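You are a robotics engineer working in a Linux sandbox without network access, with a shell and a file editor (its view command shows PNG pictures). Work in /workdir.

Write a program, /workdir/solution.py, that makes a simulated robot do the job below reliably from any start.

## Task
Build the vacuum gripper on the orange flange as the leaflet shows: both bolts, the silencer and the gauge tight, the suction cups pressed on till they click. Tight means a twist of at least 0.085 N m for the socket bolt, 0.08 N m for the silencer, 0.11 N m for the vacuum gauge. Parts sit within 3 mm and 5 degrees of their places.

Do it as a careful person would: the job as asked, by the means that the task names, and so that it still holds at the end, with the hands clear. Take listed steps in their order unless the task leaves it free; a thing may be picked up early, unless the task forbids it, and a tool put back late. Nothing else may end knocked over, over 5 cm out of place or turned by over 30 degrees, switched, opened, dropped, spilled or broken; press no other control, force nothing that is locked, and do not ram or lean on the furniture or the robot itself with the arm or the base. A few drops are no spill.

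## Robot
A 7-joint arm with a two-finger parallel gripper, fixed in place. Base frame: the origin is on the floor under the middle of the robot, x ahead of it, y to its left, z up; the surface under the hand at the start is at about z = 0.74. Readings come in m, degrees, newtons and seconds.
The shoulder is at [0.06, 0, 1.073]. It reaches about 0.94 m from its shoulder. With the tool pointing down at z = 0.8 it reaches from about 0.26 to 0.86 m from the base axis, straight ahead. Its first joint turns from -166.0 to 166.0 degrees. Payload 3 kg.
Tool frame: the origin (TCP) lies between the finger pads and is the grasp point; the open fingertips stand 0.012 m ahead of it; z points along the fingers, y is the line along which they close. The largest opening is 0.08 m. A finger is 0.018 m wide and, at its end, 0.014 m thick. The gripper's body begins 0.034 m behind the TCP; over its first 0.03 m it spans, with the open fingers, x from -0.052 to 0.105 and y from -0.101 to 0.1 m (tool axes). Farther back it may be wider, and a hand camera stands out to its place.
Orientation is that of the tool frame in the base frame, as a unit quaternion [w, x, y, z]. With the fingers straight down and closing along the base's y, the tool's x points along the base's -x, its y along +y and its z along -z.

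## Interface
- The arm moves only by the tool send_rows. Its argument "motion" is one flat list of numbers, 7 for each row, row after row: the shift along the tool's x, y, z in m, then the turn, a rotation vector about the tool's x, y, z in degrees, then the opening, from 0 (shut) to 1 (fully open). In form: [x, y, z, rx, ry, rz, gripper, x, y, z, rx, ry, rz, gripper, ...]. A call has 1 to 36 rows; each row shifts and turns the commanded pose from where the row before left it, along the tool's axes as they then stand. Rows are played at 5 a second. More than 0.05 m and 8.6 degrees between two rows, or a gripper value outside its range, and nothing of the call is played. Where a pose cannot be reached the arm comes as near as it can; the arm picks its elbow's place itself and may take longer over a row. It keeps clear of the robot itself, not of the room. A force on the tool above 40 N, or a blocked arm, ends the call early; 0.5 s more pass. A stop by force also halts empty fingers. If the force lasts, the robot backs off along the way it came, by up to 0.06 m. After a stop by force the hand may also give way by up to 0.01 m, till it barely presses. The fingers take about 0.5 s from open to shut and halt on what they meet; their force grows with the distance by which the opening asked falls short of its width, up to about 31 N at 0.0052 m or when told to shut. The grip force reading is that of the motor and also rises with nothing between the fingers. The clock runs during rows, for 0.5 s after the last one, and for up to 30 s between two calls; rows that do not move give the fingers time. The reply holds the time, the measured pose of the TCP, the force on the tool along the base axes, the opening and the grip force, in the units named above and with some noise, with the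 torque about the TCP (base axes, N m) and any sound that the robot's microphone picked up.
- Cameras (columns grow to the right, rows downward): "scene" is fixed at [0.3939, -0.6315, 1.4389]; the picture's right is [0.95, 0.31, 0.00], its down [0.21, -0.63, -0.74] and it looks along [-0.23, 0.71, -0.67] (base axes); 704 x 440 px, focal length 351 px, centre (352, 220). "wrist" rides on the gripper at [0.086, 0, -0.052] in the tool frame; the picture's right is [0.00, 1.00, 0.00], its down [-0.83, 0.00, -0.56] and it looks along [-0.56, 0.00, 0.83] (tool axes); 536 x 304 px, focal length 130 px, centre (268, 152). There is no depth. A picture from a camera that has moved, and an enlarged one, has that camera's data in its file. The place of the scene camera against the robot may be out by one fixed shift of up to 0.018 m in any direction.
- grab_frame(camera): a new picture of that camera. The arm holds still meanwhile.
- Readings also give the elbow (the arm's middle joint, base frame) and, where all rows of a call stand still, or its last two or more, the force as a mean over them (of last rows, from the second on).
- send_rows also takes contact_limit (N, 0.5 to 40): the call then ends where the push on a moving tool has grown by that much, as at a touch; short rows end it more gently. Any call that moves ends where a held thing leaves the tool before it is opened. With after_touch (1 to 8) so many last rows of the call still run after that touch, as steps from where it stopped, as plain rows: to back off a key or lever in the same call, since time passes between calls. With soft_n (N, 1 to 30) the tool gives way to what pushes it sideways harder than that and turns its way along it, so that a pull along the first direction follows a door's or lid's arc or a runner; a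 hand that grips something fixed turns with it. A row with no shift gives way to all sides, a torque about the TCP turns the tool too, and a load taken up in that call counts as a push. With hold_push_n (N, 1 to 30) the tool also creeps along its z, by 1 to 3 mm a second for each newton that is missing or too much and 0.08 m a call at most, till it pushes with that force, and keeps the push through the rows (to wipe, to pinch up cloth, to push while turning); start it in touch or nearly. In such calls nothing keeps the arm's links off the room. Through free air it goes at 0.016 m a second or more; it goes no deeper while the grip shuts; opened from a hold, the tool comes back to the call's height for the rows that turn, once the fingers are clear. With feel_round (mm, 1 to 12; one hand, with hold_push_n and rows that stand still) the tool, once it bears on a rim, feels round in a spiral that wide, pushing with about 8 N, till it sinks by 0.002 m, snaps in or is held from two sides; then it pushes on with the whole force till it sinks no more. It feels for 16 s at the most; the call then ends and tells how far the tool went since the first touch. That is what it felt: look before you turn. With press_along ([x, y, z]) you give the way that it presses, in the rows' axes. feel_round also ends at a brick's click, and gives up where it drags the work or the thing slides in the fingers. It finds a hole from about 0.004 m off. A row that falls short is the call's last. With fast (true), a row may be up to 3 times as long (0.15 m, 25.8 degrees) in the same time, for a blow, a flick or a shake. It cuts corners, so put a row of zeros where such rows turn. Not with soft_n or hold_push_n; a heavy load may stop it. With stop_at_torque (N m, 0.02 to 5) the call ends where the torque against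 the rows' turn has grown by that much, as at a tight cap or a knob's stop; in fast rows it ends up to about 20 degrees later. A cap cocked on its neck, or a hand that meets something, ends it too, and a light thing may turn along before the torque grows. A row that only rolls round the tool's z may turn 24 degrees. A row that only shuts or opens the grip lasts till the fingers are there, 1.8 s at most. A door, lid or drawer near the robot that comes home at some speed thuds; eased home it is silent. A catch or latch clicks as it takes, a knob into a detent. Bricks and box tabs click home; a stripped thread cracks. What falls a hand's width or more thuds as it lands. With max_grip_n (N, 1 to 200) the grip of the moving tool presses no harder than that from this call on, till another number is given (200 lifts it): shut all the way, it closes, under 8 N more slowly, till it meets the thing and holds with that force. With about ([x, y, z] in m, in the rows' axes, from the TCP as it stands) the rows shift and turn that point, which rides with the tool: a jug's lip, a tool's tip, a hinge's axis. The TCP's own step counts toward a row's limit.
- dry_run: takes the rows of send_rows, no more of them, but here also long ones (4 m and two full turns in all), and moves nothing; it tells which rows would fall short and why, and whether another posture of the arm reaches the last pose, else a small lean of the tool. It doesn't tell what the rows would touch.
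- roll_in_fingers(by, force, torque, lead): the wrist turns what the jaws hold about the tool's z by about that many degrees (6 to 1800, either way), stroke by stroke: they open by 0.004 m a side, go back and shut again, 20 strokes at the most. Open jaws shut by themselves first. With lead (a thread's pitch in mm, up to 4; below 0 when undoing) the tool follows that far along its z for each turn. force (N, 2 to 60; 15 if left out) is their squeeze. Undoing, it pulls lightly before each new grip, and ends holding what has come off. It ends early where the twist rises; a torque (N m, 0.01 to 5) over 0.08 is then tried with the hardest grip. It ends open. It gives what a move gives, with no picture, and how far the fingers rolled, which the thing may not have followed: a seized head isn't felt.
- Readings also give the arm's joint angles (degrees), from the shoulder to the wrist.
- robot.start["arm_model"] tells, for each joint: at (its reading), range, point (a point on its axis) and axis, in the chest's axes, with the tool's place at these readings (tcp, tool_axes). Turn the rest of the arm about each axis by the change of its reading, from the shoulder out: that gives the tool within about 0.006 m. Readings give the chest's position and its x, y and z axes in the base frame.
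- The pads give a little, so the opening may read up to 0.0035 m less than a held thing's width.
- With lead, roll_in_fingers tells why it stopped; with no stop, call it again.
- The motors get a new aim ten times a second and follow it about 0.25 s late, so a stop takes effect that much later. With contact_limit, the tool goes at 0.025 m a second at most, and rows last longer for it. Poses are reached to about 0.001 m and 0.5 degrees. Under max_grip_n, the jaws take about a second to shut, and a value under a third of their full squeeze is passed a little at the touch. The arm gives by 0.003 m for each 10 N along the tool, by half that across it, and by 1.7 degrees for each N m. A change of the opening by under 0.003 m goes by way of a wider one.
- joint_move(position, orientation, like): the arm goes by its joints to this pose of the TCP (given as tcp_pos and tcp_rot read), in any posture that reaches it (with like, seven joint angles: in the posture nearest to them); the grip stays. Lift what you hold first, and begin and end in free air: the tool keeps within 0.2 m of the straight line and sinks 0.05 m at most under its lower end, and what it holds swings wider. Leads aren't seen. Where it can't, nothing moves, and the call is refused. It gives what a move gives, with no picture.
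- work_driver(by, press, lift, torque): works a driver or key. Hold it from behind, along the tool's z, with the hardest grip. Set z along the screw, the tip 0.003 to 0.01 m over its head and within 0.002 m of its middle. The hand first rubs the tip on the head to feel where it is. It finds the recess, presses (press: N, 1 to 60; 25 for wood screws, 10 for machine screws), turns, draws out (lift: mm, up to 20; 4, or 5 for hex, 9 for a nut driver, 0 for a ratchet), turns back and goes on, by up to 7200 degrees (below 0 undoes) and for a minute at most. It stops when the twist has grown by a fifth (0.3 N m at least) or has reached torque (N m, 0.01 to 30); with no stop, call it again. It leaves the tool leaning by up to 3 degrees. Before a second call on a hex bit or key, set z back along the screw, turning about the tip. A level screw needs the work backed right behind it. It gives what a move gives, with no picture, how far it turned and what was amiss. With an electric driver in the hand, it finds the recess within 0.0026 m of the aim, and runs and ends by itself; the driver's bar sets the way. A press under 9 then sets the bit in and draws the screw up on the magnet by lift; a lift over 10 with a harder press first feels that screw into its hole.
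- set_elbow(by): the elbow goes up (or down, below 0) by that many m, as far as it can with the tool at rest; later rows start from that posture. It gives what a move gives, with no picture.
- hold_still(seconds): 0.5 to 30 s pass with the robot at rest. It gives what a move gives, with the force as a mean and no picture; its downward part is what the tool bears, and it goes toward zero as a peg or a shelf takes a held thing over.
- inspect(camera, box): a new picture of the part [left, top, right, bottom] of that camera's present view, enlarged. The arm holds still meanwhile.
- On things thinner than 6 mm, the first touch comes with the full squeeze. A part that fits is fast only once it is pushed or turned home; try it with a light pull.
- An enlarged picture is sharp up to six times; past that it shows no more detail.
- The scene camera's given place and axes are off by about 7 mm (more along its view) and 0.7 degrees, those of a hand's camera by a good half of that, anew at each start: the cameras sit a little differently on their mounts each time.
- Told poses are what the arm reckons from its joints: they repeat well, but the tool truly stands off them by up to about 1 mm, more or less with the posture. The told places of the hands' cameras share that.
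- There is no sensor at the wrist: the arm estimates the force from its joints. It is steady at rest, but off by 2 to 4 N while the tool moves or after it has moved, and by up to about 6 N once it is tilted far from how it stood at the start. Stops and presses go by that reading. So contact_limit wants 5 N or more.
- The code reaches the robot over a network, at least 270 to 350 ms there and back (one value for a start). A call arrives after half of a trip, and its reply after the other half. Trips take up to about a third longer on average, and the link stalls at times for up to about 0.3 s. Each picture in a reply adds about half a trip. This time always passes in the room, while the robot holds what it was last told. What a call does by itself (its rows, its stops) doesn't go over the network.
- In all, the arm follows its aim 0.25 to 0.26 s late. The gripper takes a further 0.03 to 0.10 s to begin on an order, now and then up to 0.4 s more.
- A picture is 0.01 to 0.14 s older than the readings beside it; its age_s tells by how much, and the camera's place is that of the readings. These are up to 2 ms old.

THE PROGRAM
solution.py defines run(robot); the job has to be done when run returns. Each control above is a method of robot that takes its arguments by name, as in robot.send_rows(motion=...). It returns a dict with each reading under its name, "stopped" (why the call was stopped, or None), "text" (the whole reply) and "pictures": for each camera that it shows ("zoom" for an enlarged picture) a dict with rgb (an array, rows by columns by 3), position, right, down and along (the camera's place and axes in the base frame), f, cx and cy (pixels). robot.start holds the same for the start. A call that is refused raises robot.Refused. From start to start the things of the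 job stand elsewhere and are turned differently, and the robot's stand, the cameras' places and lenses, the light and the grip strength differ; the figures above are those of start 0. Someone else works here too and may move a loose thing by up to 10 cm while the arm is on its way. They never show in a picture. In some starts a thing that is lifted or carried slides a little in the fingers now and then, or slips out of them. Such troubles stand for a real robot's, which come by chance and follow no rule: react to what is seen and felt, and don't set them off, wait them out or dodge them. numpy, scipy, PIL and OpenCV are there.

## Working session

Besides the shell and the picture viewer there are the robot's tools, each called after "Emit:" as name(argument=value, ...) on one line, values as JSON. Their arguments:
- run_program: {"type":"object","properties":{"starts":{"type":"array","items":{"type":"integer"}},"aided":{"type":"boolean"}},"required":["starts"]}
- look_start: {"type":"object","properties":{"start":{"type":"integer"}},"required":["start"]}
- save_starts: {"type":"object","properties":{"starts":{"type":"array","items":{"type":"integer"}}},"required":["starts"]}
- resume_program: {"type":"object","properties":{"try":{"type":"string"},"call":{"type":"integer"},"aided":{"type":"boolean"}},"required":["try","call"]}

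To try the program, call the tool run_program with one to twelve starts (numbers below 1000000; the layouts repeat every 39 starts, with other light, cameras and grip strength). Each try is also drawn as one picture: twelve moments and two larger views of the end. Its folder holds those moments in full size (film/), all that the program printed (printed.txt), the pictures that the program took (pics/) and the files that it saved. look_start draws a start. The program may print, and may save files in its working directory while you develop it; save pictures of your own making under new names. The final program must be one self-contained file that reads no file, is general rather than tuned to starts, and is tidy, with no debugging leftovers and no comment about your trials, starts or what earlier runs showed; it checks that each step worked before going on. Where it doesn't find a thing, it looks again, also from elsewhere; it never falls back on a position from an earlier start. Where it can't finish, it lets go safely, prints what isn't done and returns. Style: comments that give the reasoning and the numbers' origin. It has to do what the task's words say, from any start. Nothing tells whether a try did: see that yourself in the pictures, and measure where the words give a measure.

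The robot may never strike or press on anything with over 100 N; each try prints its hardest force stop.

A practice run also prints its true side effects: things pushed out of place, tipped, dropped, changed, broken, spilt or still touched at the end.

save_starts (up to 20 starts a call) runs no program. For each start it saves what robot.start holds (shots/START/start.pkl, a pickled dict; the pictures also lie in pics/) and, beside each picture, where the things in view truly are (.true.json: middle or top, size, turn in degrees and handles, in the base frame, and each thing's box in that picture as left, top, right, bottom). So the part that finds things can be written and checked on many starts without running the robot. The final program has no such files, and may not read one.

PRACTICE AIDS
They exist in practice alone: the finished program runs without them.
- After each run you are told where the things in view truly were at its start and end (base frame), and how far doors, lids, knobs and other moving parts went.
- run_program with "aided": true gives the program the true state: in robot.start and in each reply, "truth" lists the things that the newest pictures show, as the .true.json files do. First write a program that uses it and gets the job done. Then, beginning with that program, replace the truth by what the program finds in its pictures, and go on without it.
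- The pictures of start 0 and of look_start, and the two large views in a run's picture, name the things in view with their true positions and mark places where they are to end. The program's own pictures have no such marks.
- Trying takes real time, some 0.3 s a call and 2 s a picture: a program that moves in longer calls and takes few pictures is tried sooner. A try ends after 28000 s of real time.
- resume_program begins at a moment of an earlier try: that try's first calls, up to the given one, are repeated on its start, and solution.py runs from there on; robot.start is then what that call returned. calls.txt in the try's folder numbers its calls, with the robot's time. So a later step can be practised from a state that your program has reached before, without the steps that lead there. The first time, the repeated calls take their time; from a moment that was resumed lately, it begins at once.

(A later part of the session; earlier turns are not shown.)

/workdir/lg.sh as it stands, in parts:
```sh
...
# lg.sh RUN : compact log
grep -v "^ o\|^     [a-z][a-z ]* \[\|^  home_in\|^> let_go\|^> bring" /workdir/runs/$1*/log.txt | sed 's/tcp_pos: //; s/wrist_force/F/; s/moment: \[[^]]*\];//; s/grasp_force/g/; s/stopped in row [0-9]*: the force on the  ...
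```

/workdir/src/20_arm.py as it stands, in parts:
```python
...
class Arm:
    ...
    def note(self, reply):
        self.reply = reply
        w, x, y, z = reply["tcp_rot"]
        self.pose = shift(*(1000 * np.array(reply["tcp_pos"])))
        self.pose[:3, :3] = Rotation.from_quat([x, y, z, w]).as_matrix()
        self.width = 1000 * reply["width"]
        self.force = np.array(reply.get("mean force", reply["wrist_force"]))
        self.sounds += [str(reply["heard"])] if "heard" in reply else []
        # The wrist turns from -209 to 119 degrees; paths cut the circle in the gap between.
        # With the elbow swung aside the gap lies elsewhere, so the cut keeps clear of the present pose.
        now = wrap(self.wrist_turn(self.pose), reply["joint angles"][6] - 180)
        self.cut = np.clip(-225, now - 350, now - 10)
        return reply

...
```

View /tmp/a.png

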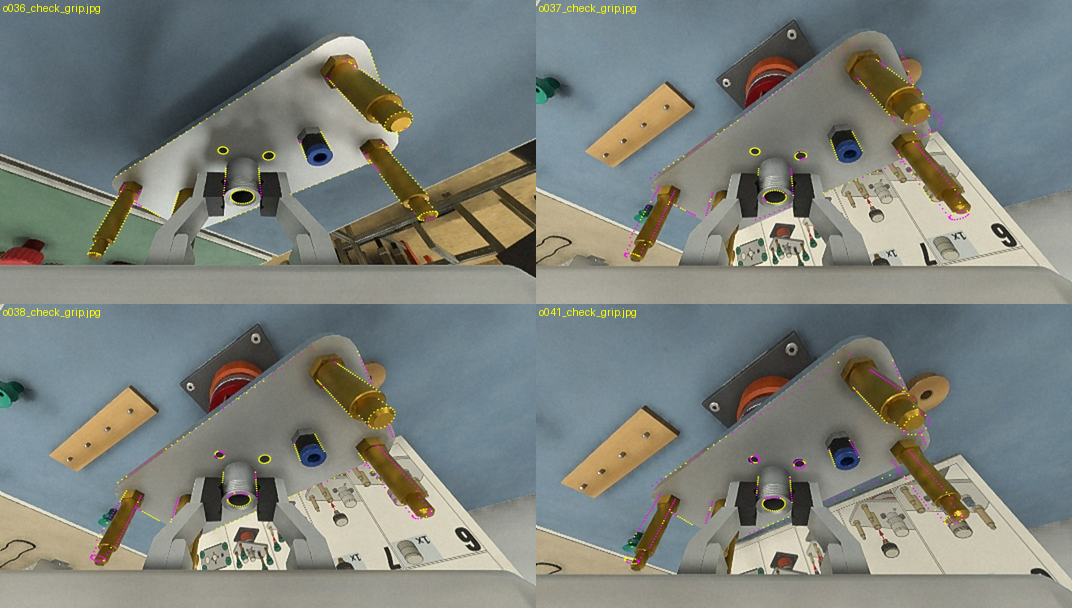

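```bash
cd /workdir; grep -n "^> survey\|^     socket bolt\|TROUBLE\|^> pick socket\|let_go" runs/027_start9/log.txt | tail -32 | cut -c1-130; echo; sed -n '/==== 3/,$p' runs/027_start17/log.txt | grep -v "^     [a-rt-z][a-z ]* \[\|^     s[ui]\|^  home_in" | sed 's/tcp_pos: //; s/wrist_force/F/; s/moment: \[[^]]*\];//' | cut -c1-190 | head -120
```

```text
468:> pick socket bolt t=1146 call=778 [597.  92. 756.] tilt 1 yaw -130 lean 0 depth 8
469:!! TROUBLE something on the bench has been moved ['mount', 'fetch', 'pick', 'close_on']
471:> survey t=1154
483:     socket bolt [589. 105. 744.] tilt 86 1.04
484:> pick socket bolt t=1206 call=833 [589. 105. 744.] tilt 86 yaw 294 lean 0 depth 9
495:> let_go  t=1251 call=848
496:> survey t=1254
508:     socket bolt [595.  90. 744.] tilt 86 0.87
509:> pick socket bolt t=1270 call=870 [595.  90. 744.] tilt 86 yaw 190 lean 50 depth 10
521:> let_go  t=1306 call=883
522:> pick socket bolt t=1310 call=885 [597.  91. 757.] tilt 1 yaw -130 lean 0 depth 8
532:> let_go  t=1330 call=898
533:> pick socket bolt t=1334 call=900 [597.  91. 756.] tilt 0 yaw -130 lean 0 depth 8
543:> let_go  t=1352 call=913
544:> pick socket bolt t=1355 call=915 [597.  91. 756.] tilt 0 yaw -130 lean 0 depth 8
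554:> let_go  t=1372 call=928
555:> pick socket bolt t=1376 call=930 [598.  89. 756.] tilt 1 yaw -131 lean 0 depth 8
565:> let_go  t=1398 call=947
566:> pick socket bolt t=1401 call=949 [598.  89. 756.] tilt 1 yaw -131 lean 0 depth 8
576:> let_go  t=1418 call=962
577:> pick socket bolt t=1422 call=964 [598.  89. 756.] tilt 1 yaw -131 lean 0 depth 8
587:> let_go  t=1441 call=979
588:> pick socket bolt t=1445 call=981 [598.  89. 756.] tilt 4 yaw -131 lean 0 depth 8
591:!! TROUBLE the socket bolt is not where it was seen ['fetch', 'pick', 'close_on', 'first_look']
593:> survey t=1453
605:     socket bolt [598. 105. 743.] tilt 86 1.04
606:> pick socket bolt t=1504 call=1039 [598. 105. 743.] tilt 86 yaw 280 lean 45 depth 10
618:> let_go  t=1548 call=1052
619:> pick socket bolt t=1552 call=1054 [597.  92. 756.] tilt 0 yaw -130 lean 0 depth 8
629:> let_go  t=1575 call=1069
630:> pick socket bolt t=1578 call=1071 [598.  92. 756.] tilt 3 yaw -130 lean 0 depth 8
631:!! TROUBLE something on the bench has been moved ['mount', 'fetch', 'pick', 'close_on']

==== 3 the gripper plate t=115 call=80 [ 37.  19.  14. 128.  -8.  33.  73.]
> pick gripper plate t=115 call=80 [242. 477. 762.] tilt 0 yaw -31 lean 0 depth 6
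 o23 fit_resting PLATE 0.88 [-0.51 -0.31  0.52  0.    0.   -0.02]
 o24 fit_resting PLATE 0.87 [ 0.14  0.02  0.52  0.    0.   -0.02]
 o25 fit_resting PLATE 0.86 [-0.01  0.06  0.12  0.    0.    0.01]
 o26 fit_resting PLATE 0.82 [-0.07  0.1   0.09  0.    0.    0.01]
 o27 check_grip PLATE 0.89 [-0.39 -0.23  0.15  0.02 -0.04 -2.05]
> bring flange t=136 call=92
 o28 check_grip PLATE 0.30 [ 0.03 -0.25 -0.15 -0.02  0.37 -0.63]
 o29 check_grip PLATE 0.41 [ 0.38 -0.43  0.13  0.07  0.83  0.06]
!! TROUBLE the gripper plate does not show in the fingers as it should ['mount', 'insert', 'bring', 'check_grip']
> recover  t=142 call=94
 o30 check_grip PLATE 0.32 [-0.08 -0.21 -0.32 -0.14  0.05 -1.15]
 o31 check_grip PLATE 0.41 [ 0.55 -0.34  0.61 -0.46  0.68 -0.35]
!! TROUBLE the gripper plate does not show in the fingers as it should ['work', 'attempt', 'recover', 'check_grip']
> put_down  t=146 call=97
  t=158.5 send_rows {'contact_limit': 10} 
     [0.1389, 0.604, 0.7665]; F: [-0.9, -1.9, -1.5];  width: 0.0193; grasp_force: 24.8
> let_go  t=158 call=102
> survey t=163
     socket bolt [493. 524. 755.] tilt 0 1.22
     socket bolt [322. 369. 755.] tilt 0 1.20
> pick gripper plate t=180 call=127 [139. 604. 763.] tilt 0 yaw -87 lean 0 depth 6
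 o33 fit_resting PLATE 0.92 [-0.51 -0.18  0.63  0.    0.    0.18]
 o34 fit_resting PLATE 0.92 [ 0.14 -0.16  0.63  0.    0.    0.18]
 o35 fit_resting PLATE 0.91 [-0.06 -0.01  0.03  0.    0.    0.01]
 o36 fit_resting PLATE 0.91 [-0.03 -0.03 -0.01  0.    0.   -0.01]
 o37 check_grip PLATE 0.88 [-0.02 -0.23  0.37 -0.01 -0.09 -0.4 ]
> bring flange t=205 call=137
 o38 check_grip PLATE 0.77 [ 0.03 -0.24  0.83 -0.04  0.29 -2.17]
 o39 bring FLANGE 0.91 [ 0.01 -0.11  0.    0.    0.   -0.02]
 o40 check_grip PLATE 0.48 [ 0.13 -0.68  0.69 -0.49  0.27 -1.75]
 o41 check_grip PLATE 0.60 [ 0.75 -0.31 -1.37  0.24  2.23 -2.34]
 o42 bring FLANGE 0.92 [0.03 0.04 0.04 0.   0.   0.02]
  t=223.7 send_rows {'contact_limit': 14} STOP:stopped in row 7: the force on the tool changed by as much a
     [0.4031, 0.4242, 0.8396]; F: [-1.1, -0.6, -2.6];  width: 0.0196; grasp_force: 24.8
> bring flange t=225 call=152
 o43 check_grip PLATE 0.66 [ 0.09  0.09 -0.03 -0.13  0.5  -1.61]
 o44 check_grip PLATE 0.85 [-1.67  0.05  1.08 -0.33  2.08 -2.21]
 o45 bring FLANGE 0.93 [-0.05  0.13 -0.05  0.    0.    0.01]
 o46 check_grip PLATE 0.38 [-0.04 -0.81  0.1  -0.17  0.06 -0.16]
 o47 check_grip PLATE 0.44 [ 0.32 -0.25 -0.84  0.67  1.77 -2.2 ]
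 o48 bring FLANGE 0.91 [-0.03 -0.05 -0.04  0.    0.    0.04]
  t=235.2 send_rows {'contact_limit': 14} STOP:stopped in row 5: the force on the tool changed by as much a
     [0.4034, 0.4248, 0.8416]; F: [-0.6, -0.7, -2.1];  width: 0.0193; grasp_force: 25.0
  t=247.9 send_rows {'hold_push_n': 14, 'feel_round': 3, 'press_along': [0.007773547955197188, 0.004416334442412798, 0.9999600331724671]} STOP:stopped in row 5: it sank and bears again, or i
     [0.3968, 0.4251, 0.8379]; F: [-0.5, 1.3, -1.9]; mean force: [-1.28, -1.47, 4.89];  width: 0.0193; grasp_force: 25.6; the tool went since the first touch: [-0.0065, 0.0004, -0.0034]
> bring flange t=250 call=162
 o49 check_grip PLATE 0.29 [ 0.01 -0.13  0.16  0.24  0.51 -0.32]
 o50 check_grip PLATE 0.42 [ 0.15 -0.6  -1.19  0.4   2.18 -0.53]
 o51 bring FLANGE 0.87 [ 0.24 -0.06  0.01  0.    0.   -0.02]
 o52 check_grip PLATE 0.42 [ 0.02 -0.27 -0.25  0.39  1.25 -0.56]
 o53 check_grip PLATE 0.36 [ 0.3  -0.18 -0.45 -0.03  0.08  0.3 ]
 o54 bring FLANGE 0.86 [ 0.02  0.01 -0.09  0.    0.    0.01]
  t=259.2 send_rows {'contact_limit': 14} STOP:stopped in row 5: the force on the tool changed by as much a
     [0.4062, 0.425, 0.8411]; F: [-0.1, -2.0, -1.5];  width: 0.0193; grasp_force: 24.8
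  t=267.8 send_rows {'hold_push_n': 14, 'feel_round': 3, 'press_along': [-0.17492724786345304, -0.013543051558231217, 0.9844882141038607]} STOP:stopped in row 5: it sank and bears again, or 
     [0.404, 0.4243, 0.8314]; F: [-0.2, -0.7, -3.0]; mean force: [-0.89, -1.52, 6.15];  width: 0.0193; grasp_force: 25.4; the tool went since the first touch: [-0.0019, -0.0005, -0.0097]
> let_go  t=268 call=171
 o55 height_over FLANGE 0.45 [-0.04  0.08 -0.05  0.    0.   -0.02]
 o56 height_over PLATE 0.85 [-0.13  0.04 -0.14  0.16 -0.23  0.  ]
 o57 height_over PLATE 0.86 [-0.13  0.04 -0.08  0.15 -0.22  0.  ]
  height gripper plate 13.66 want 14.0
==== 4 putting in bolt 1 t=271 call=175 [ 30.  20.  19. 122.   1.  46.  47.]
> pick socket bolt t=271 call=175 [322. 369. 755.] tilt 0 yaw 55 lean 10 depth 8
 o58 fit_resting BOLT 0.94 [-0.65 -0.03  0.01  0.    0.    0.  ]
 o59 fit_resting BOLT 0.92 [-0.01 -0.06 -0.03  0.    0.    0.  ]
 o60 fit_resting BOLT 0.93 [0.07 0.14 0.48 0.   0.   0.  ]
 o61 fit_resting BOLT 0.92 [-0.06  0.01 -0.08  0.    0.    0.  ]
 o62 check_grip BOLT 0.82 [-0.08 -0.22 -0.6   0.74 -0.1   0.  ]
> bring gripper plate t=292 call=187
  t=294.2 send_rows {} STOP:stopped in row 7: the held thing left the tool; the commande
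     [0.337, 0.3758, 0.9019]; F: [1.1, -1.2, -0.7];  width: 0.0; grasp_force: 18.2
!! TROUBLE the arm did not get where it was sent (stopped in row 7: the held thing left the tool; the commanded pose is now the measured one) ['mount', 'insert', 'bring', 'travel']
> recover  t=294 call=188
!! TROUBLE the socket bolt is not in the fingers as it should be ['work', 'attempt', 'recover', 'check_grip']
> survey t=299
     socket bolt [493. 523. 756.] tilt 0 1.21
     socket bolt [332. 397. 744.] tilt 86 1.02
> pick socket bolt t=317 call=211 [493. 523. 756.] tilt 0 yaw -100 lean 0 depth 8
 o64 fit_resting BOLT 0.98 [-0.61  0.22 -0.37  0.    0.    0.  ]
 o65 fit_resting BOLT 0.98 [ 0.04  0.2  -0.36  0.    0.    0.  ]
 o66 fit_resting BOLT 0.95 [ 0.16  0.28 -0.58  0.    0.    0.  ]
 o67 fit_resting BOLT 0.95 [-0.08  0.1  -0.05  0.    0.    0.  ]
 o68 check_grip BOLT 0.89 [-0.   -0.22  0.02  0.77  0.26  0.  ]
> bring gripper plate t=337 call=221
 o69 check_grip BOLT 0.87 [-0.   -0.22  0.01  0.77  0.31  0.  ]
 o70 bring PLATE 0.85 [ 0.04  0.03 -0.4   0.    0.    0.09]
 o71 check_grip BOLT 0.89 [ 0.   -0.2   0.01  0.8   0.31  0.  ]
 o72 bring PLATE 0.86 [-0.08 -0.01 -0.02  0.    0.    0.04]
  t=350.9 send_rows {'contact_limit': 8} 
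     [0.4185, 0.4079, 0.8262]; F: [-0.2, -0.1, 6.3];  width: 0.0092; grasp_force: 25.5
> let_go  t=351 call=231
 o73 height_over PLATE 0.89 [-0.11 -0.13 -0.11  0.    0.    0.02]
 o74 height_over BOLT 0.83 [ 0.02 -0.05 -0.97  0.1   0.03  0.  ]
 o75 height_over BOLT 0.83 [-0.01 -0.04  0.17  0.09 -0.01  0.  ]
  height socket bolt -15.37 want -15.0
==== 5 putting in bolt 2 t=356 call=236 [-79. -26. 128. 127.  32.  41. -98.]
> pick socket bolt t=356 call=236 [332. 397. 744.] tilt 86 yaw 47 lean 20 depth 10 ROUGH
 o76 fit_resting BOLT 0.59 [-0.55  0.07 -0.2   0.07 -0.02 -0.85]
 o77 fit_resting BOLT 0.64 [ 0.04 -0.29 -0.26  0.1  -0.13 -0.81]
 o78 fit_resting BOLT 0.65 [ 0.19  0.04 -0.29  0.1  -0.14 -0.82]
 o79 fit_resting BOLT 0.69 [-0.07 -0.06 -0.33  0.01 -0.03 -0.02]
 o80 fit_resting BOLT 0.70 [-0.08 -0.05 -0.21 -0.03  0.12  0.03]
!! TROUBLE the socket bolt is no longer where it was seen ['fetch', 'pick', 'close_on', 'look_again']
> recover  t=369 call=243
> survey t=375
     socket bolt [332. 397. 744.] tilt 86 1.03
> pick socket bolt t=394 call=266 [332. 397. 744.] tilt 86 yaw 47 lean 20 depth 10 ROUGH
 o82 fit_resting BOLT 0.70 [-0.91  0.15 -0.18  0.33 -1.01 -0.79]
 o83 fit_resting BOLT 0.77 [ 0.06 -0.18 -0.23  0.36 -1.14 -0.71]
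 o84 fit_resting BOLT 0.77 [-0.14  0.15 -0.22  0.36 -1.14 -0.71]
 o85 fit_resting BOLT 0.84 [-0.02 -0.06 -0.31  0.1  -0.46  0.19]
 o86 fit_resting BOLT 0.84 [-0.03 -0.03 -0.12 -0.02  0.09  0.  ]
!! TROUBLE the socket bolt is no longer where it was seen ['fetch', 'pick', 'close_on', 'look_again']
> recover  t=420 call=275
> survey t=426
     socket bolt [332. 397. 744.] tilt 86 0.93
> pick socket bolt t=478 call=329 [332. 397. 744.] tilt 86 yaw 47 lean 20 depth 10 ROUGH
 o88 fit_resting BOLT 0.73 [-0.65 -0.02 -0.2   0.02 -0.01 -0.27]
```

```bash
cd /workdir; ls; wc -l src/*.py; cat src/10_geometry.py src/20_arm.py src/30_camera.py
```

```text
__pycache__
blob.sh
build.sh
dev
dv.sh
last.sh
lg.sh
ov.py
pics
runs
shots
solution.py
src
start0
tl.py
  101 src/10_geometry.py
  161 src/20_arm.py
   70 src/30_camera.py
  165 src/40_shapes.py
  184 src/50_fit.py
  267 src/60_find.py
  180 src/70_cell.py
  371 src/80_hand.py
  375 src/90_job.py
 1874 total
"""Build the vacuum gripper on the orange flange, in the order of the leaflet.

Lengths are in mm and angles in degrees; only the calls to the robot use metres.
A pose is a 4 x 4 matrix. A part's own frame has its origin in the middle of its
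underside, with z up as it stands in the finished gripper.
"""
import itertools

import cv2
import numpy as np
from scipy import ndimage
from scipy.spatial import cKDTree
from scipy.spatial.transform import Rotation

BENCH = 740.0  # height of the bench, from the robot's description
UP = np.array([0.0, 0.0, 1.0])


class Trouble(Exception):
    """A step did not work; the text says what was seen or felt."""


# ---------------------------------------------------------------- poses

def shift(x=0.0, y=0.0, z=0.0):
    pose = np.eye(4)
    pose[:3, 3] = x, y, z
    return pose


def turn(x=0.0, y=0.0, z=0.0):
    """The pose of a rotation vector."""
    pose = np.eye(4)
    pose[:3, :3] = cv2.Rodrigues(np.radians([x, y, z]))[0]
    return pose


def nudge(six):
    """The pose of a shift (three numbers) and a rotation vector (three more)."""
    return shift(*six[:3]) @ turn(*six[3:])


def invert(pose):
    back = np.eye(4)
    back[:3, :3] = pose[:3, :3].T
    back[:3, 3] = -pose[:3, 3] @ pose[:3, :3]
    return back


def place(pose, points):
    return np.asarray(points, float) @ pose[:3, :3].T + pose[:3, 3]


def rotation_of(pose):
    return Rotation.from_matrix(pose[:3, :3]).as_rotvec(degrees=True)


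def gap(a, b):
    """Distance and angle between two poses."""
    step = invert(a) @ b
    return np.linalg.norm(step[:3, 3]), np.linalg.norm(rotation_of(step))


def azimuth(vector):
    return np.degrees(np.arctan2(vector[1], vector[0]))


def wrap(angle, low=-180.0):
    return (angle - low) % 360.0 + low


def tilt_of(pose):
    return np.degrees(np.arccos(np.clip(pose[2, 2], -1, 1)))


def hand_pose(at, yaw, lean=0.0):
    """Fingers down at `at`, the camera side facing `yaw` and raised by `lean`."""
    return shift(*at) @ turn(z=yaw) @ turn(x=180) @ turn(y=lean)


def yaw_of(tool):
    """Where the camera side faces; read off the closing line, which stays level."""
    return azimuth(tool[:3, 1]) + 90.0


def raised(pose, by):
    return shift(z=by) @ pose


def backed(tool, by):
    return tool @ shift(z=-by)


def grid(*axes):
    return np.stack(np.meshgrid(*axes, indexing="ij"), -1)


def span(low, high, step):
    return np.linspace(low, high, max(2, int(np.ceil(abs(high - low) / step)) + 1))


# ---------------------------------------------------------------- the arm

class Arm:
    """Moves in base coordinates, on top of the robot's relative rows."""

    def __init__(self, robot):
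        self.robot = robot
        start = robot.start
        model = start["arm_model"]
        chest = 1000 * np.array(start["chest position"])
        self.rest = np.array(model["at"])
        self.limits = np.array(model["range"])
        self.axes = np.array(model["axis"])
        self.pivots = 1000 * np.array(model["point"]) + chest
        self.rest_tool = shift(*(1000 * np.array(model["tcp"]) + chest))
        self.rest_tool[:3, :3] = np.array(model["tool_axes"]).T
        self.shoulder = self.pivots[0]
        self.sounds, self.cut = [], 0.0
        self.note(start)
        self.aim = self.pose.copy()
        self.opening = 80.0

    def note(self, reply):
        self.reply = reply
        w, x, y, z = reply["tcp_rot"]
        self.pose = shift(*(1000 * np.array(reply["tcp_pos"])))
        self.pose[:3, :3] = Rotation.from_quat([x, y, z, w]).as_matrix()
        self.width = 1000 * reply["width"]
        self.force = np.array(reply.get("mean force", reply["wrist_force"]))
        self.sounds += [str(reply["heard"])] if "heard" in reply else []
        # The wrist turns from -209 to 119 degrees; paths cut the circle in the gap between.
        # With the elbow swung aside the gap lies elsewhere, so the cut keeps clear of the present pose.
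        now = wrap(self.wrist_turn(self.pose), reply["joint angles"][6] - 180)
        self.cut = np.clip(-225, now - 350, now - 10)
        return reply

    def call(self, name, **given):
        return self.note(getattr(self.robot, name)(**given))

    # -- kinematics, for planning only

    def forward(self, angles):
        chain, pivots, axes = np.eye(4), [], []
        for axis, pivot, by in zip(self.axes, self.pivots, angles - self.rest):
            pivots.append(place(chain, pivot))
            axes.append(chain[:3, :3] @ axis)
            joint = turn(*(axis * by))
            joint[:3, 3] = pivot - joint[:3, :3] @ pivot
            chain = chain @ joint
        return chain @ self.rest_tool, np.array(pivots), np.array(axes)

    def wrist_turn(self, tool):
        """About what the last joint reads at this pose."""
        return wrap(azimuth(tool[:3, 3] - self.shoulder) + 180 - yaw_of(tool), self.cut)

    def posture(self, tool):
        """Joint angles and pivots for a pose with the elbow up, or None if it is out of easy reach."""
        angles = np.array([azimuth(tool[:3, 3] - self.shoulder), 25, 0, 100, 0, 60, self.wrist_turn(tool)])
        # The third joint swings the elbow aside, which it does only as far as it must.
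        damping = np.diag([25.0, 25, 4000, 25, 200, 25, 25])
        for _ in range(30):
            now, pivots, axes = self.forward(angles)
            miss = np.r_[tool[:3, 3] - now[:3, 3], 300 * np.radians(rotation_of(tool @ invert(now)))]
            if np.linalg.norm(miss) < 0.5:
                break
            effect = np.c_[np.cross(axes, now[:3, 3] - pivots), 300 * axes]
            step = np.linalg.solve(effect @ effect.T + damping, effect @ miss)
            angles += np.degrees(step) * min(1.0, 0.5 / np.abs(step).max())
        else:
            return None
        inside = (angles > self.limits[:, 0] + 5).all() and (angles < self.limits[:, 1] - 5).all()
        # The arm is straight when its elbow reads 27 degrees; a forearm rolled far may flip a wrist that is bent little.
        return (angles, pivots) if inside and angles[3] > 38 and abs(angles[4]) < (68 if angles[5] > 45 else 55) else None

    # -- moving

    def between(self, start, goal, steps):
        """Poses along a straight line; the hand turns the way round that its wrist allows."""
        yaws = yaw_of(start), yaw_of(goal)
        swing = wrap(azimuth(goal[:3, 3] - self.shoulder) - azimuth(start[:3, 3] - self.shoulder))
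        spin = swing - self.wrist_turn(goal) + self.wrist_turn(start)
        first, last = (turn(z=-yaw) @ shift(*-pose[:3, 3]) @ pose for yaw, pose in zip(yaws, (start, goal)))
        tip = rotation_of(invert(first) @ last)
        count = steps(np.linalg.norm(goal[:3, 3] - start[:3, 3]), abs(spin) + np.linalg.norm(tip))
        return [shift(*(start[:3, 3] + part * (goal[:3, 3] - start[:3, 3]))) @ turn(z=yaws[0] + part * spin)
                @ first @ turn(*(part * tip)) for part in np.arange(1, count + 1) / count]

    def play(self, poses, **options):
        """Send poses as rows. Returns why the robot stopped, or None."""
        for begin in range(0, len(poses), 36):
            motion = []
            for pose in poses[begin:begin + 36]:
                step = invert(self.aim) @ pose
                motion += [*(step[:3, 3] / 1000), *rotation_of(step), self.opening / 80]
                self.aim = pose
            reply = self.call("send_rows", motion=[float(value) for value in motion], **options)
            if reply["stopped"] or "out of reach" in reply["text"]:
                self.aim = self.pose.copy()
                return reply["stopped"] or "it is out of reach"
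        return None

    def leave_to(self, name, **given):
        """Call a control that moves the hand by itself, and take over where it ends."""
        reply = self.call(name, **given)
        self.aim = self.pose.copy()
        return reply

    def line(self, goal, speed, start=None):
        """Rows to the goal at `speed` mm a second; the robot plays five a second, of 8.6 degrees at most."""
        return self.between(self.aim if start is None else start, goal,
                            lambda far, angle: max(1, int(np.ceil(max(5 * far / speed, angle / 8.0)))))

    def go(self, *goals, speed=150.0):
        """Move through free air."""
        poses = []
        for goal in goals:
            poses += self.line(goal, speed, poses[-1] if poses else None)
        stopped = self.play(poses)
        if not stopped and not self.arrived():
            self.call("hold_still", seconds=0.5)
            if not self.arrived() and np.linalg.norm(self.force) < 9:
                # Nothing is in the way, so the robot's aim has drifted from the one kept here.
                self.aim = self.pose.copy()
                stopped = self.play(self.line(goals[-1], 30))
        if stopped or not self.arrived(6.0):
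            self.aim = self.pose.copy()
            raise Trouble(f"the arm did not get where it was sent ({stopped or 'it fell short'})")

    def lag(self):
        """How far the hand stands sideways from its aim."""
        return (self.aim - self.pose)[:3, 3] * [1, 1, 0]

    def home_in(self, goal, back, point=(0, 0, 0), within=0.35):
        """Come in, against the direction `back`, so that `point` of the tool really stands where the goal has it.

        Friction leaves the joints up to 2 mm off their aim, and tiny moves stick. The miss stays
        the same during a descent, so it is read off and the descent is repeated with it allowed for.
        """
        bias = self.lag()
        for attempt in range(5):
            self.go(shift(*bias) @ goal, speed=20)
            miss = place(self.pose, point) - place(goal, point)
            if (np.hypot(*miss[:2]) < within + 0.08 * attempt and abs(miss[2]) < 1.0) or attempt == 4:
                return
            bias -= miss
            self.go(shift(*(bias + 7 * back)) @ goal, speed=35)

    def lower(self, goal, force, speed=12.0):
        """Go straight down to the goal's height, or until something pushes back with `force`."""
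        self.play(self.line(raised(self.aim, goal[2, 3] - self.aim[2, 3]), speed), contact_limit=force)

    def arrived(self, within=2.5):
        far, angle = gap(self.pose, self.aim)
        return far < within and angle < within / 2.7

    def jaws(self, opening, force=None):
        """Set the fingers; an opening of 0 grips with `force` newtons."""
        self.opening = float(np.clip(opening, 0, 80))
        self.play([self.aim] * 2, **({"max_grip_n": force} if force else {}))


# ---------------------------------------------------------------- pictures

class View:
    """One picture with its camera. The camera's axes are right, down and along."""

    def __init__(self, picture, correction=np.eye(4)):
        self.rgb = picture["rgb"]
        self.focal = picture["f"]
        self.centre = np.array([picture["cx"], picture["cy"]]) - 0.5  # pixel 0 spans 0 to 1
        self.told = shift(*(1000 * picture["position"]))
        axes = np.stack([picture["right"], picture["down"], picture["along"]], 1)
        self.told[:3, :3] = Rotation.from_matrix(axes).as_matrix()
        self.pose = self.told @ correction
        self.smooth = cv2.GaussianBlur(self.rgb.astype(np.float32), (0, 0), 0.7)

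    def project(self, points, camera=None):
        camera = self.pose if camera is None else camera
        local = (points - camera[:3, 3]) @ camera[:3, :3]
        return self.centre + self.focal * local[..., :2] / np.maximum(local[..., 2:], 1e-3)

    def shows(self, pixels, border=2):
        height, width = self.rgb.shape[:2]
        return ((pixels >= border) & (pixels <= [width - 1 - border, height - 1 - border])).all(-1)

    def sample(self, image, pixels):
        """Values of an image of this view's size at a two-dimensional array of pixels."""
        return cv2.remap(image, pixels.astype(np.float32), None, cv2.INTER_LINEAR, borderMode=cv2.BORDER_REPLICATE)


class HandCamera:
    """The wrist camera. `correction` takes its told place to the true one."""

    FOCAL, CENTRE, SIZE = 130.1, np.array([268.0, 152.0]), np.array([536.0, 304.0])
    # Its told place on the hand: 86 mm out, 52 mm back, looking inward by 34.2 degrees.
    MOUNT = shift(86.4, 0, -52) @ turn(y=-34.17) @ turn(z=90)

    def __init__(self, arm):
        self.arm = arm
        self.correction = np.eye(4)

    def pixels(self, points, tool):
        local = place(invert(tool @ self.MOUNT @ self.correction), points)
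        return self.CENTRE + self.FOCAL * local[..., :2] / np.maximum(local[..., 2:], 1e-3)

    def whole(self):
        return View(self.arm.robot.grab_frame(camera="wrist")["pictures"]["wrist"], self.correction)

    def part(self, low, high):
        """An enlarged part of the picture; past six times there is no more detail."""
        size = self.SIZE * np.clip(((high - low) / self.SIZE).max(), 1 / 6, 1)
        low = np.clip((low + high - size) / 2, 0, self.SIZE - size)
        box = [int(round(value)) for value in (*low, *(low + size))]
        return View(self.arm.robot.inspect(camera="wrist", box=box)["pictures"]["zoom"], self.correction)

    def mosaic(self):
        """The picture down to the fingers, put together from four parts enlarged 8/3 times."""
        tiles = [[self.arm.robot.inspect(camera="wrist", box=[left, top, left + 201, top + 114])["pictures"]["zoom"]
                  for left in (67, 268)] for top in (0, 114)]
        rgb = np.vstack([np.hstack([tile["rgb"] for tile in row]) for row in tiles])
        return View({**tiles[0][0], "rgb": rgb}, self.correction)

    def close_up(self, points):
        pixels = np.clip(self.pixels(points, self.arm.pose), 0, self.SIZE)
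        return self.part(pixels.min(0), pixels.max(0))

    def tool_at(self, view):
        """Where the hand stood for a picture."""
        return view.told @ invert(self.MOUNT)
```

```bash
cd /workdir; cat src/40_shapes.py src/50_fit.py
```

```text
# ---------------------------------------------------------------- shapes of the things

class Shape:
    """A thing as turned bodies and slabs, with the edges that show in pictures.

    turned: (x, y, [(radius, z), ...]) with z rising; their outlines are edges too.
    slabs:  (low corner, high corner); with a `rounding`, their outlines are edges too.
    rings:  (x, y, z, radius) circles, and lines: (from, to), that show as edges.
    """

    def __init__(self, turned=(), slabs=(), rings=(), lines=(), outlined=True, rounding=0.0):
        self.cones = [(x, y, *a, *b) for x, y, profile in turned for a, b in zip(profile, profile[1:]) if b[1] > a[1]]
        self.slabs = [np.array(slab, float) for slab in slabs]
        self.rings, self.lines, self.outlined, self.rounding = list(rings), list(lines), outlined, rounding
        self.length = max([cone[5] for cone in self.cones] + [high[2] for _, high in self.slabs])

    def edges(self, eye):
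        """Points on the edges, and the edges' directions there, as seen from `eye`."""
        points, along = [], []
        for x, y, z, radius in self.rings:
            angle = np.linspace(0, 2 * np.pi, int(np.clip(5 * radius, 20, 72)), endpoint=False)
            cos, sin = np.cos(angle), np.sin(angle)
            points.append(np.c_[x + radius * cos, y + radius * sin, z + 0 * cos])
            along.append(np.c_[-sin, cos, 0 * cos])
        lines = list(self.lines)
        for x, y, r0, z0, r1, z1 in self.cones if self.outlined else ():
            # A line of sight grazes a cone where the cone's radius at eye level is its tangent's foot.
            grazing = (r0 + (r1 - r0) * (eye[2] - z0) / (z1 - z0)) / max(np.hypot(eye[0] - x, eye[1] - y), 1e-6)
            if z1 - z0 > 2.5 and abs(grazing) < 1:
                for angle in np.arctan2(eye[1] - y, eye[0] - x) + np.arccos(grazing) * np.array([1, -1]):
                    cos, sin = np.cos(angle), np.sin(angle)
                    lines.append(((x + r0 * cos, y + r0 * sin, z0), (x + r1 * cos, y + r1 * sin, z1)))
        for slab in self.slabs if self.rounding else ():
            # Each rounded edge is a rod along an edge of the slab's core.
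            corners = dots(*(slab + [[self.rounding], [-self.rounding]]).T)
            for start, end in itertools.combinations(corners, 2):
                if (start != end).sum() == 1:
                    out = np.cross(end - start, eye - start)
                    out *= self.rounding / np.linalg.norm(out)
                    lines += [(start + out, end + out), (start - out, end - out)]
        for start, end in np.array(lines, float):
            length = np.linalg.norm(end - start)
            count = int(np.clip(length / 1.5, 2, 30))
            points.append(start + np.outer((np.arange(count) + 0.5) / count, end - start))
            along.append(np.tile((end - start) / length, (count, 1)))
        return np.concatenate(points), np.concatenate(along)

    def contains(self, points, grown=-0.15):
        inside = np.zeros(points.shape[:-1], bool)
        height = points[..., 2]
        for x, y, r0, z0, r1, z1 in self.cones:
            level = (height > z0 - grown) & (height < z1 + grown)
            near = points[level]
            radius = np.interp(near[:, 2], (z0, z1), (r0, r1)) + grown
            inside[level] |= (near[:, 0] - x) ** 2 + (near[:, 1] - y) ** 2 < radius ** 2
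        for low, high in self.slabs:
            beyond = np.maximum(low - points, points - high) + self.rounding
            if self.rounding:
                inside |= np.linalg.norm(np.maximum(beyond, 0), axis=-1) < self.rounding + grown
            else:
                inside |= (beyond < grown).all(-1)
        return inside

    def pieces(self, step):
        """For each of its convex pieces, points all over the surface."""
        for x, y, r0, z0, r1, z1 in self.cones:
            levels = [(np.interp(z, (z0, z1), (r0, r1)), z) for z in span(z0, z1, step)]
            levels += [(r, z) for edge, z in ((r0, z0), (r1, z1)) for r in span(0, edge, step)[:-1]]
            yield np.concatenate([hoop(radius, z, x, y, step) for radius, z in levels])
        for low, high in self.slabs:
            block = grid(*(span(a, b, step) for a, b in zip(low, high))).reshape(-1, 3)
            yield block[((block == low) | (block == high)).any(1)]

    def skin(self, step=4.0):
        return np.concatenate(list(self.pieces(step)))


def hoop(radius, z, x=0.0, y=0.0, step=6.0):
    angle = np.linspace(0, 2 * np.pi, max(int(2 * np.pi * radius / step), 6 if radius else 1), endpoint=False)
    return np.c_[x + radius * np.cos(angle), y + radius * np.sin(angle), z + 0 * angle]


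def dots(xs, ys, zs):
    return grid(xs, ys, zs).reshape(-1, 3).astype(float)


def rod(radius, low, high, x=0.0, y=0.0):
    return x, y, [(radius, low), (radius, high)]


def border(half_x, half_y, z, corner):
    """The four straight edges of a rectangle with rounded corners."""
    return [edge for side in (1, -1) for edge in (
        ((corner - half_x, side * half_y, z), (half_x - corner, side * half_y, z)),
        ((side * half_x, corner - half_y, z), (side * half_x, half_y - corner, z)))]


# All sizes were measured in close-up pictures. Bolts and dowels lie on a circle of 19 mm;
# the thick dowel is on the +y side, and so disc and plate go on in one way only.
BOLT_PLACES = ((19.0, 0.0), (-19.0, 0.0))
STEM_PLACES = tuple(itertools.product((70.0, -70.0), (28.0, -28.0)))
PORT_PLACE = (45.0, 0.0)
FLANGE_TOP = BENCH + 50.0

# The flange's frame lies in its top face.
FLANGE = Shape(
    turned=[rod(32, -42, -19), rod(29, -19, 0), rod(8, 0, 4), rod(4, 0, 24, y=19), rod(2.5, 0, 24, y=-19)],
    slabs=[((-55, -45, -50), (55, 45, -42))],
    rings=[(0, 0, 0, 28.9)] + [(x, y, 0, 3.1) for x, y in BOLT_PLACES]
    + [(x, y, -40.7, 4.9) for x in (45, -45) for y in (35, -35)],
    outlined=False)
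FLANGE_FACE = Shape(turned=[rod(32, -42, -19), rod(29, -19, 0)], rings=[(0, 0, 0, 29), (0, 0, -19, 32), (0, 0, -42, 32)])
DOWELS = Shape(turned=[rod(4, 0, 23, y=19), rod(2.5, 0, 23, y=-19)], rings=[(0, 19, 23, 4), (0, -19, 23, 2.5)])

DISC = Shape(
    turned=[rod(28.4, 0, 14)],
    rings=[(0, 0, 14, 28.4), (0, 0, 0, 28.4), (0, 0, 14, 8.5), (0, 19, 14, 4.4), (0, -19, 14, 2.9)]
    + [(x, y, 14, 3.45) for x, y in BOLT_PLACES])
PLATE = Shape(
    turned=[rod(10, 7, 26.5), rod(7.45, 7, 37.6, *PORT_PLACE), rod(6, 7, 22, x=-45)]
    + [(x, y, [(5, 7), (5, 39.6), (3.3, 39.6), (3.3, 46.5)]) for x, y in STEM_PLACES],
    slabs=[((-84, -41, 0), (84, 41, 7))],
    rings=[(0, 19, 7, 4.3), (0, -19, 7, 2.75), (0, 0, 26.1, 6.2), (*PORT_PLACE, 37.1, 4.6), (*PORT_PLACE, 37.6, 7.45)]
    + [(x, y, 7, 3.35) for x, y in BOLT_PLACES] + [(x, y, 46.2, 3.3) for x, y in STEM_PLACES],
    lines=border(84, 41, 7, 12))
BOLT = Shape(turned=[(0, 0, [(1.8, 0), (3, 1.8), (3, 26.2), (4.85, 26.2), (4.85, 31.9)])],
             rings=[(0, 0, 31.9, 4.85), (0, 0, 26.2, 4.85), (0, 0, 1.8, 3)])
CARTRIDGE = Shape(turned=[(0, 0, [(5, 0), (5.9, 1), (6, 34.7), (4.5, 36.2)])],
                  rings=[(0, 0, 36.2, 2.2), (0, 0, 34.7, 6), (0, 0, 1, 5.9)])
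SILENCER = Shape(turned=[(0, 0, [(13.05, 0), (13.05, 25.9), (11.8, 27.1)])], rings=[(0, 0, 25.9, 13.05), (0, 0, 0.3, 13.05)])
GAUGE = Shape(turned=[(0, 0, [(4.5, 0), (4.5, 15.4), (14.8, 15.4), (14.8, 25.6), (13.5, 27.2)])],
              rings=[(0, 0, 27.2, 12.6), (0, 0, 25.6, 14.8), (0, 0, 15.4, 14.8), (0, 0, 0.4, 4.5)])
CUP = Shape(turned=[(0, 0, [(7.2, 0), (7.5, 1.2), (7.5, 10.8), (13, 14), (13, 15.5), (8.5, 19.8), (15, 25), (15, 26)])],
            rings=[(0, 0, 26, 15), (0, 0, 25, 15), (0, 0, 14, 13), (0, 0, 0.3, 7.2)])

KEY = Shape(turned=[rod(2.8, 0, 78)], slabs=[((-9, -28, 78), (9, 28, 96))], rings=[(0, 0, 0.3, 2.7)], rounding=4.5)
KEY_SEAT = shift(50, 0, 5)  # where the key's tip stands in the drilled block
BLOCK = Shape(slabs=[((-68, -24, 0), (68, 24, 22))], lines=border(68, 24, 22, 3),
              rings=[(x, 0, 22, radius) for x, radius in ((50, 3.3), (12, 6.3), (-20, 3.2), (-50, 3.2))])
BOARD = Shape(turned=[rod(3, 6, 15, x) for x in (-69, -23, 23, 69)], slabs=[((-95, -22, 0), (95, 22, 6))],
              lines=border(95, 22, 6, 3), outlined=False)
STAND = Shape(turned=[rod(19, 0, 10)], rings=[(0, 0, 10, 19), (0, 0, 10, 4.4)])
LEAFLET = Shape(slabs=[((-215, 0, 0), (215, 3, 318))])  # its frame leans back with it


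def finger_slabs(opening):
    """The fingers in the tool's frame: a 14 mm tip, and a shank that bends outward by 12 mm."""
    slabs = []
    for side in (1, -1):
        for half_x, inner, outer, z0, z1 in ((9, 0, 14, -7, 12), (10, 3, 20, -15, -7), (10.5, 8, 26, -34, -15)):
            y0, y1 = sorted((side * (opening / 2 + inner), side * (opening / 2 + outer)))
            slabs.append(((-half_x, y0, z0), (half_x, y1, z1)))
    return slabs


# The rest of the hand, from side views: body, the box on its back, camera, the camera's stalk, wrist.
HAND_SLABS = [((-21, -101, -60), (21, 101, -34)), ((-28, -103, -135), (28, 103, -60)),
              ((-54, -19, -85), (-28, 19, -47)), ((74, -19, -88), (102, 19, -51)), ((74, -19, -90), (112, 19, -62)),
              ((28, -8, -104), (74, 8, -68)), ((-45, -45, -200), (45, 45, -112))]


def hand_shape(opening):
    return Shape(slabs=finger_slabs(opening) + HAND_SLABS[:1])


# ---------------------------------------------------------------- fitting shapes to pictures

RAY_STEPS = np.r_[np.arange(1, 10, 1.0), np.arange(10, 110, 2.0)]
HAND_STEPS = np.arange(60, 125, 4.0)  # the hand stands this far from its camera


def in_sight(points, eye, bodies):
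    """Which points none of the (shape, pose) bodies hides from `eye`."""
    rays = eye - points
    lengths = np.linalg.norm(rays, axis=1, keepdims=True)
    steps = np.c_[np.minimum(RAY_STEPS, lengths), np.maximum(lengths - HAND_STEPS, 1)]
    path = points[:, None] + (rays / lengths)[:, None] * steps[..., None]
    hidden = np.zeros(len(points), bool)
    for shape, pose in bodies:
        hidden |= shape.contains(place(invert(pose), path)).any(1)
    return ~hidden


class Outline:
    """The edges of a shape that one picture should show, and where it does show them."""

    def __init__(self, shape, pose, view, others=()):
        self.view = view
        eye = view.pose[:3, 3]
        points, along = shape.edges(place(invert(pose), eye))
        world = place(pose, points)
        keep = in_sight(world, eye, [(shape, pose), *others, *getattr(view, "screens", ())])
        keep &= view.shows(view.project(world))
        self.points, self.along = points[keep], along[keep]
        self.scale = view.focal / np.linalg.norm(pose[:3, 3] - eye)  # pixels per mm

    def drawn(self, pose):
        """Pixels of the edge points and the edges' normals there."""
        pixels = self.view.project(place(pose, self.points))
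        tangent = self.view.project(place(pose, self.points + 0.1 * self.along)) - pixels
        tangent /= np.linalg.norm(tangent, axis=1, keepdims=True) + 1e-9
        return pixels, tangent[:, ::-1] * [-1, 1]

    def scores(self, poses, blur):
        """For each pose, how well edges of the right direction lie under the outline (0 to 1)."""
        if not len(self.points):
            return np.zeros(len(poses))
        image = cv2.GaussianBlur(self.view.smooth, (0, 0), max(0.3, blur * self.scale))
        dx, dy = (cv2.Sobel(image, cv2.CV_32F, *order) * (1 + blur * self.scale) / 8 for order in ((1, 0), (0, 1)))
        field = np.dstack([(dx * dx - dy * dy).sum(2), 2 * (dx * dy).sum(2)])  # the gradient, its angle doubled
        poses = np.array(poses)
        world = self.points @ poses[:, :3, :3].transpose(0, 2, 1) + poses[:, None, :3, 3]
        pixels = self.view.project(world)
        tx, ty = np.moveaxis(self.view.project(world + 0.1 * self.along @ poses[:, :3, :3].transpose(0, 2, 1)) - pixels, -1, 0)
        seen = self.view.sample(field, pixels)
        across = (seen[..., 0] * (ty * ty - tx * tx) - seen[..., 1] * 2 * tx * ty) / (tx * tx + ty * ty + 1e-12)
        strength = np.sqrt(np.maximum(across, 0)) * self.view.shows(pixels)
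        return (strength / (strength + 8)).mean(1)

    def match(self, pose, reach):
        """Look across each edge, up to `reach` mm, for the strongest step in colour."""
        pixels, self.normals = self.drawn(pose)
        if not len(pixels):
            self.found, self.weights = pixels, np.zeros(0)
            return
        reach = max(2.0, reach * self.scale)
        offsets = np.arange(-reach - 1, reach + 1.01, 0.5)
        across = pixels[:, None] + self.normals[:, None] * offsets[:, None]
        sideways = self.normals[:, None, ::-1] * [1, -1]
        profile = sum(self.view.sample(self.view.smooth, across + side * sideways) for side in (-1, 0, 1)) / 3
        slope = np.linalg.norm(profile[:, 2:] - profile[:, :-2], axis=2)
        before, middle, after, offsets = slope[:, :-2], slope[:, 1:-1], slope[:, 2:], offsets[2:-2]
        merit = middle * (middle >= before) * (middle > after) * np.exp(-(offsets / reach) ** 2)
        best = np.arange(len(pixels)), merit.argmax(1)
        bend = np.minimum(before[best] - 2 * middle[best] + after[best], -1e-6)
        offset = offsets[best[1]] + 0.25 * (before[best] - after[best]) / bend
        self.found = pixels + self.normals * offset[:, None]
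        # Steps under 4 grey levels a pixel are grain; from 25 on they count in full.
        self.weights = np.minimum(1, middle[best] / 25) * (middle[best] > 4) * (merit[best] > 0)

    def misses(self, pose, camera=None):
        return ((self.view.project(place(pose, self.points), camera) - self.found) * self.normals).sum(1)

    def borne_out(self, pose):
        """Which edge points have a picture edge within 0.3 mm (or a pixel)."""
        return (self.weights > 0) & (np.abs(self.misses(pose)) < max(1.0, 0.3 * self.scale))


def solve_robustly(misses, weights, spread, start, slack):
    """Gauss-Newton with Cauchy weights; `spread` is how far each value is expected from zero."""
    values, free = start.copy(), np.flatnonzero(spread)
    for _ in range(4):
        now = misses(values)
        effect = np.stack([(misses(values + 0.01 * np.eye(len(values))[i]) - now) / 0.01 for i in free], 1)
        # Neighbouring edge points err alike, so each counts as if it were 2 pixels uncertain.
        weight = weights / (1 + (now / slack) ** 2) / 2.0 ** 2
        prior = np.diag(1 / spread[free] ** 2)
        values[free] -= np.linalg.solve(effect.T * weight @ effect + prior,
                                        effect.T * weight @ now + prior @ values[free])
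    return values


class Fit:
    """A shape's pose fitted to pictures. `support` is the share of its edges that they bear out."""

    def __init__(self, shape, pose, views, spread, others=(), reaches=(1.5, 0.8, 0.5, 0.4), about=np.eye(4)):
        spread, values = np.array(spread, float), np.zeros(6)
        pivot, back = pose @ about, invert(about)
        for round_, reach in enumerate(reaches):
            if round_ in (0, 2):
                self.outlines = [Outline(shape, pose, view, others) for view in views]
            for outline in self.outlines:
                outline.match(pose, reach)
            values = solve_robustly(
                lambda six: np.concatenate([outline.misses(pivot @ nudge(six) @ back) for outline in self.outlines]),
                np.concatenate([outline.weights for outline in self.outlines]), spread, values, max(0.6, 1.5 * reach))
            pose = pivot @ nudge(values) @ back
        good = [outline.borne_out(pose) for outline in self.outlines]
        self.pose, self.change = pose, values
        self.support = sum(map(np.sum, good)) / max(sum(map(len, good)), 20)
        # A picture in which nearly all of it is hidden speaks neither for nor against.
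        self.last_support = (good[-1].sum() + 5) / (len(good[-1]) + 10)


def best_of(shape, poses, views, others=(), blur=0.4):
    """The pose, of many that are alike, under which the pictures show the most of a shape."""
    middle = poses[len(poses) // 2]
    scores = sum(Outline(shape, middle, view, others).scores(poses, blur) for view in views)
    return poses[int(np.argmax(scores))]


def shifted(pose, reach, step):
    """A pose moved about on the bench."""
    return [shift(x, y) @ pose for x in span(-reach, reach, step) for y in span(-reach, reach, step)]


def spun(pose, reach, step):
    return [pose @ turn(z=angle) for angle in span(-reach, reach, step)]


def search(shape, pose, views, reach, others=()):
    """Slide a shape over the bench, coarsely and then finely, to where it shows best."""
    step = max(0.7, reach / 20)
    pose = best_of(shape, shifted(pose, reach, step), views, others, blur=step / 2)
    return best_of(shape, shifted(pose, 1.5 * step, step / 2), views, others, blur=step / 4)


def pattern(marks, pose, views, others):
    """How much fine pattern the pictures show at these points on a round part's side."""
    found = [np.zeros(1)]
    for view in views:
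        eye = place(invert(pose), view.pose[:3, 3])
        facing = marks[:, :2] @ eye[:2] > 0.75 * np.hypot(*marks[0, :2]) * np.hypot(*eye[:2])
        points = place(pose, marks[facing])
        points = points[in_sight(points, view.pose[:3, 3], [*others, *view.screens])]
        light, scale = np.log(view.smooth.sum(2) + 20), view.focal / np.linalg.norm(eye)
        fine = cv2.GaussianBlur(light, (0, 0), 0.12 * scale) - cv2.GaussianBlur(light, (0, 0), 0.5 * scale)
        if len(points):
            found.append(view.sample(fine, view.project(points)[None])[0])
    return np.abs(np.concatenate(found)).mean()


def calibrate(views, flange):
    """The hand camera's correction and the flange's pose, from pictures of the flange all round.

    Turning the wrist over a fixed thing shows where the camera sits against the hand's axis.
    Its height cannot be told from the flange's, so the flange is held at its known height.
    """
    outlines = []
    for view in views:
        guesses = [search(FLANGE, raised(flange, by), [view], 24) for by in (-7, 0, 7)]
        fit = max((Fit(FLANGE, guess, [view], (5, 5, 5, 1, 1, 3), reaches=(2.5, 1.5, 0.8, 0.5)) for guess in guesses),
                  key=lambda fit: fit.support)
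        if fit.support > 0.6:
            outlines += fit.outlines
    if len(outlines) < len(views) - 1:
        raise Trouble("the flange does not show well enough to calibrate the hand camera")

    def misses(values):
        return np.concatenate([outline.misses(flange @ nudge(values[6:]), outline.view.told @ nudge(values[:6]))
                               for outline in outlines])

    values = np.zeros(12)
    weights = np.concatenate([outline.weights for outline in outlines])
    for slack in (30, 3, 0.8):
        values = solve_robustly(misses, weights, np.array([5, 5, 5, 1, 1, 1, 20, 20, 0, 0, 0, 5.0]), values, slack)
    return nudge(values[:6]), flange @ nudge(values[6:])
```

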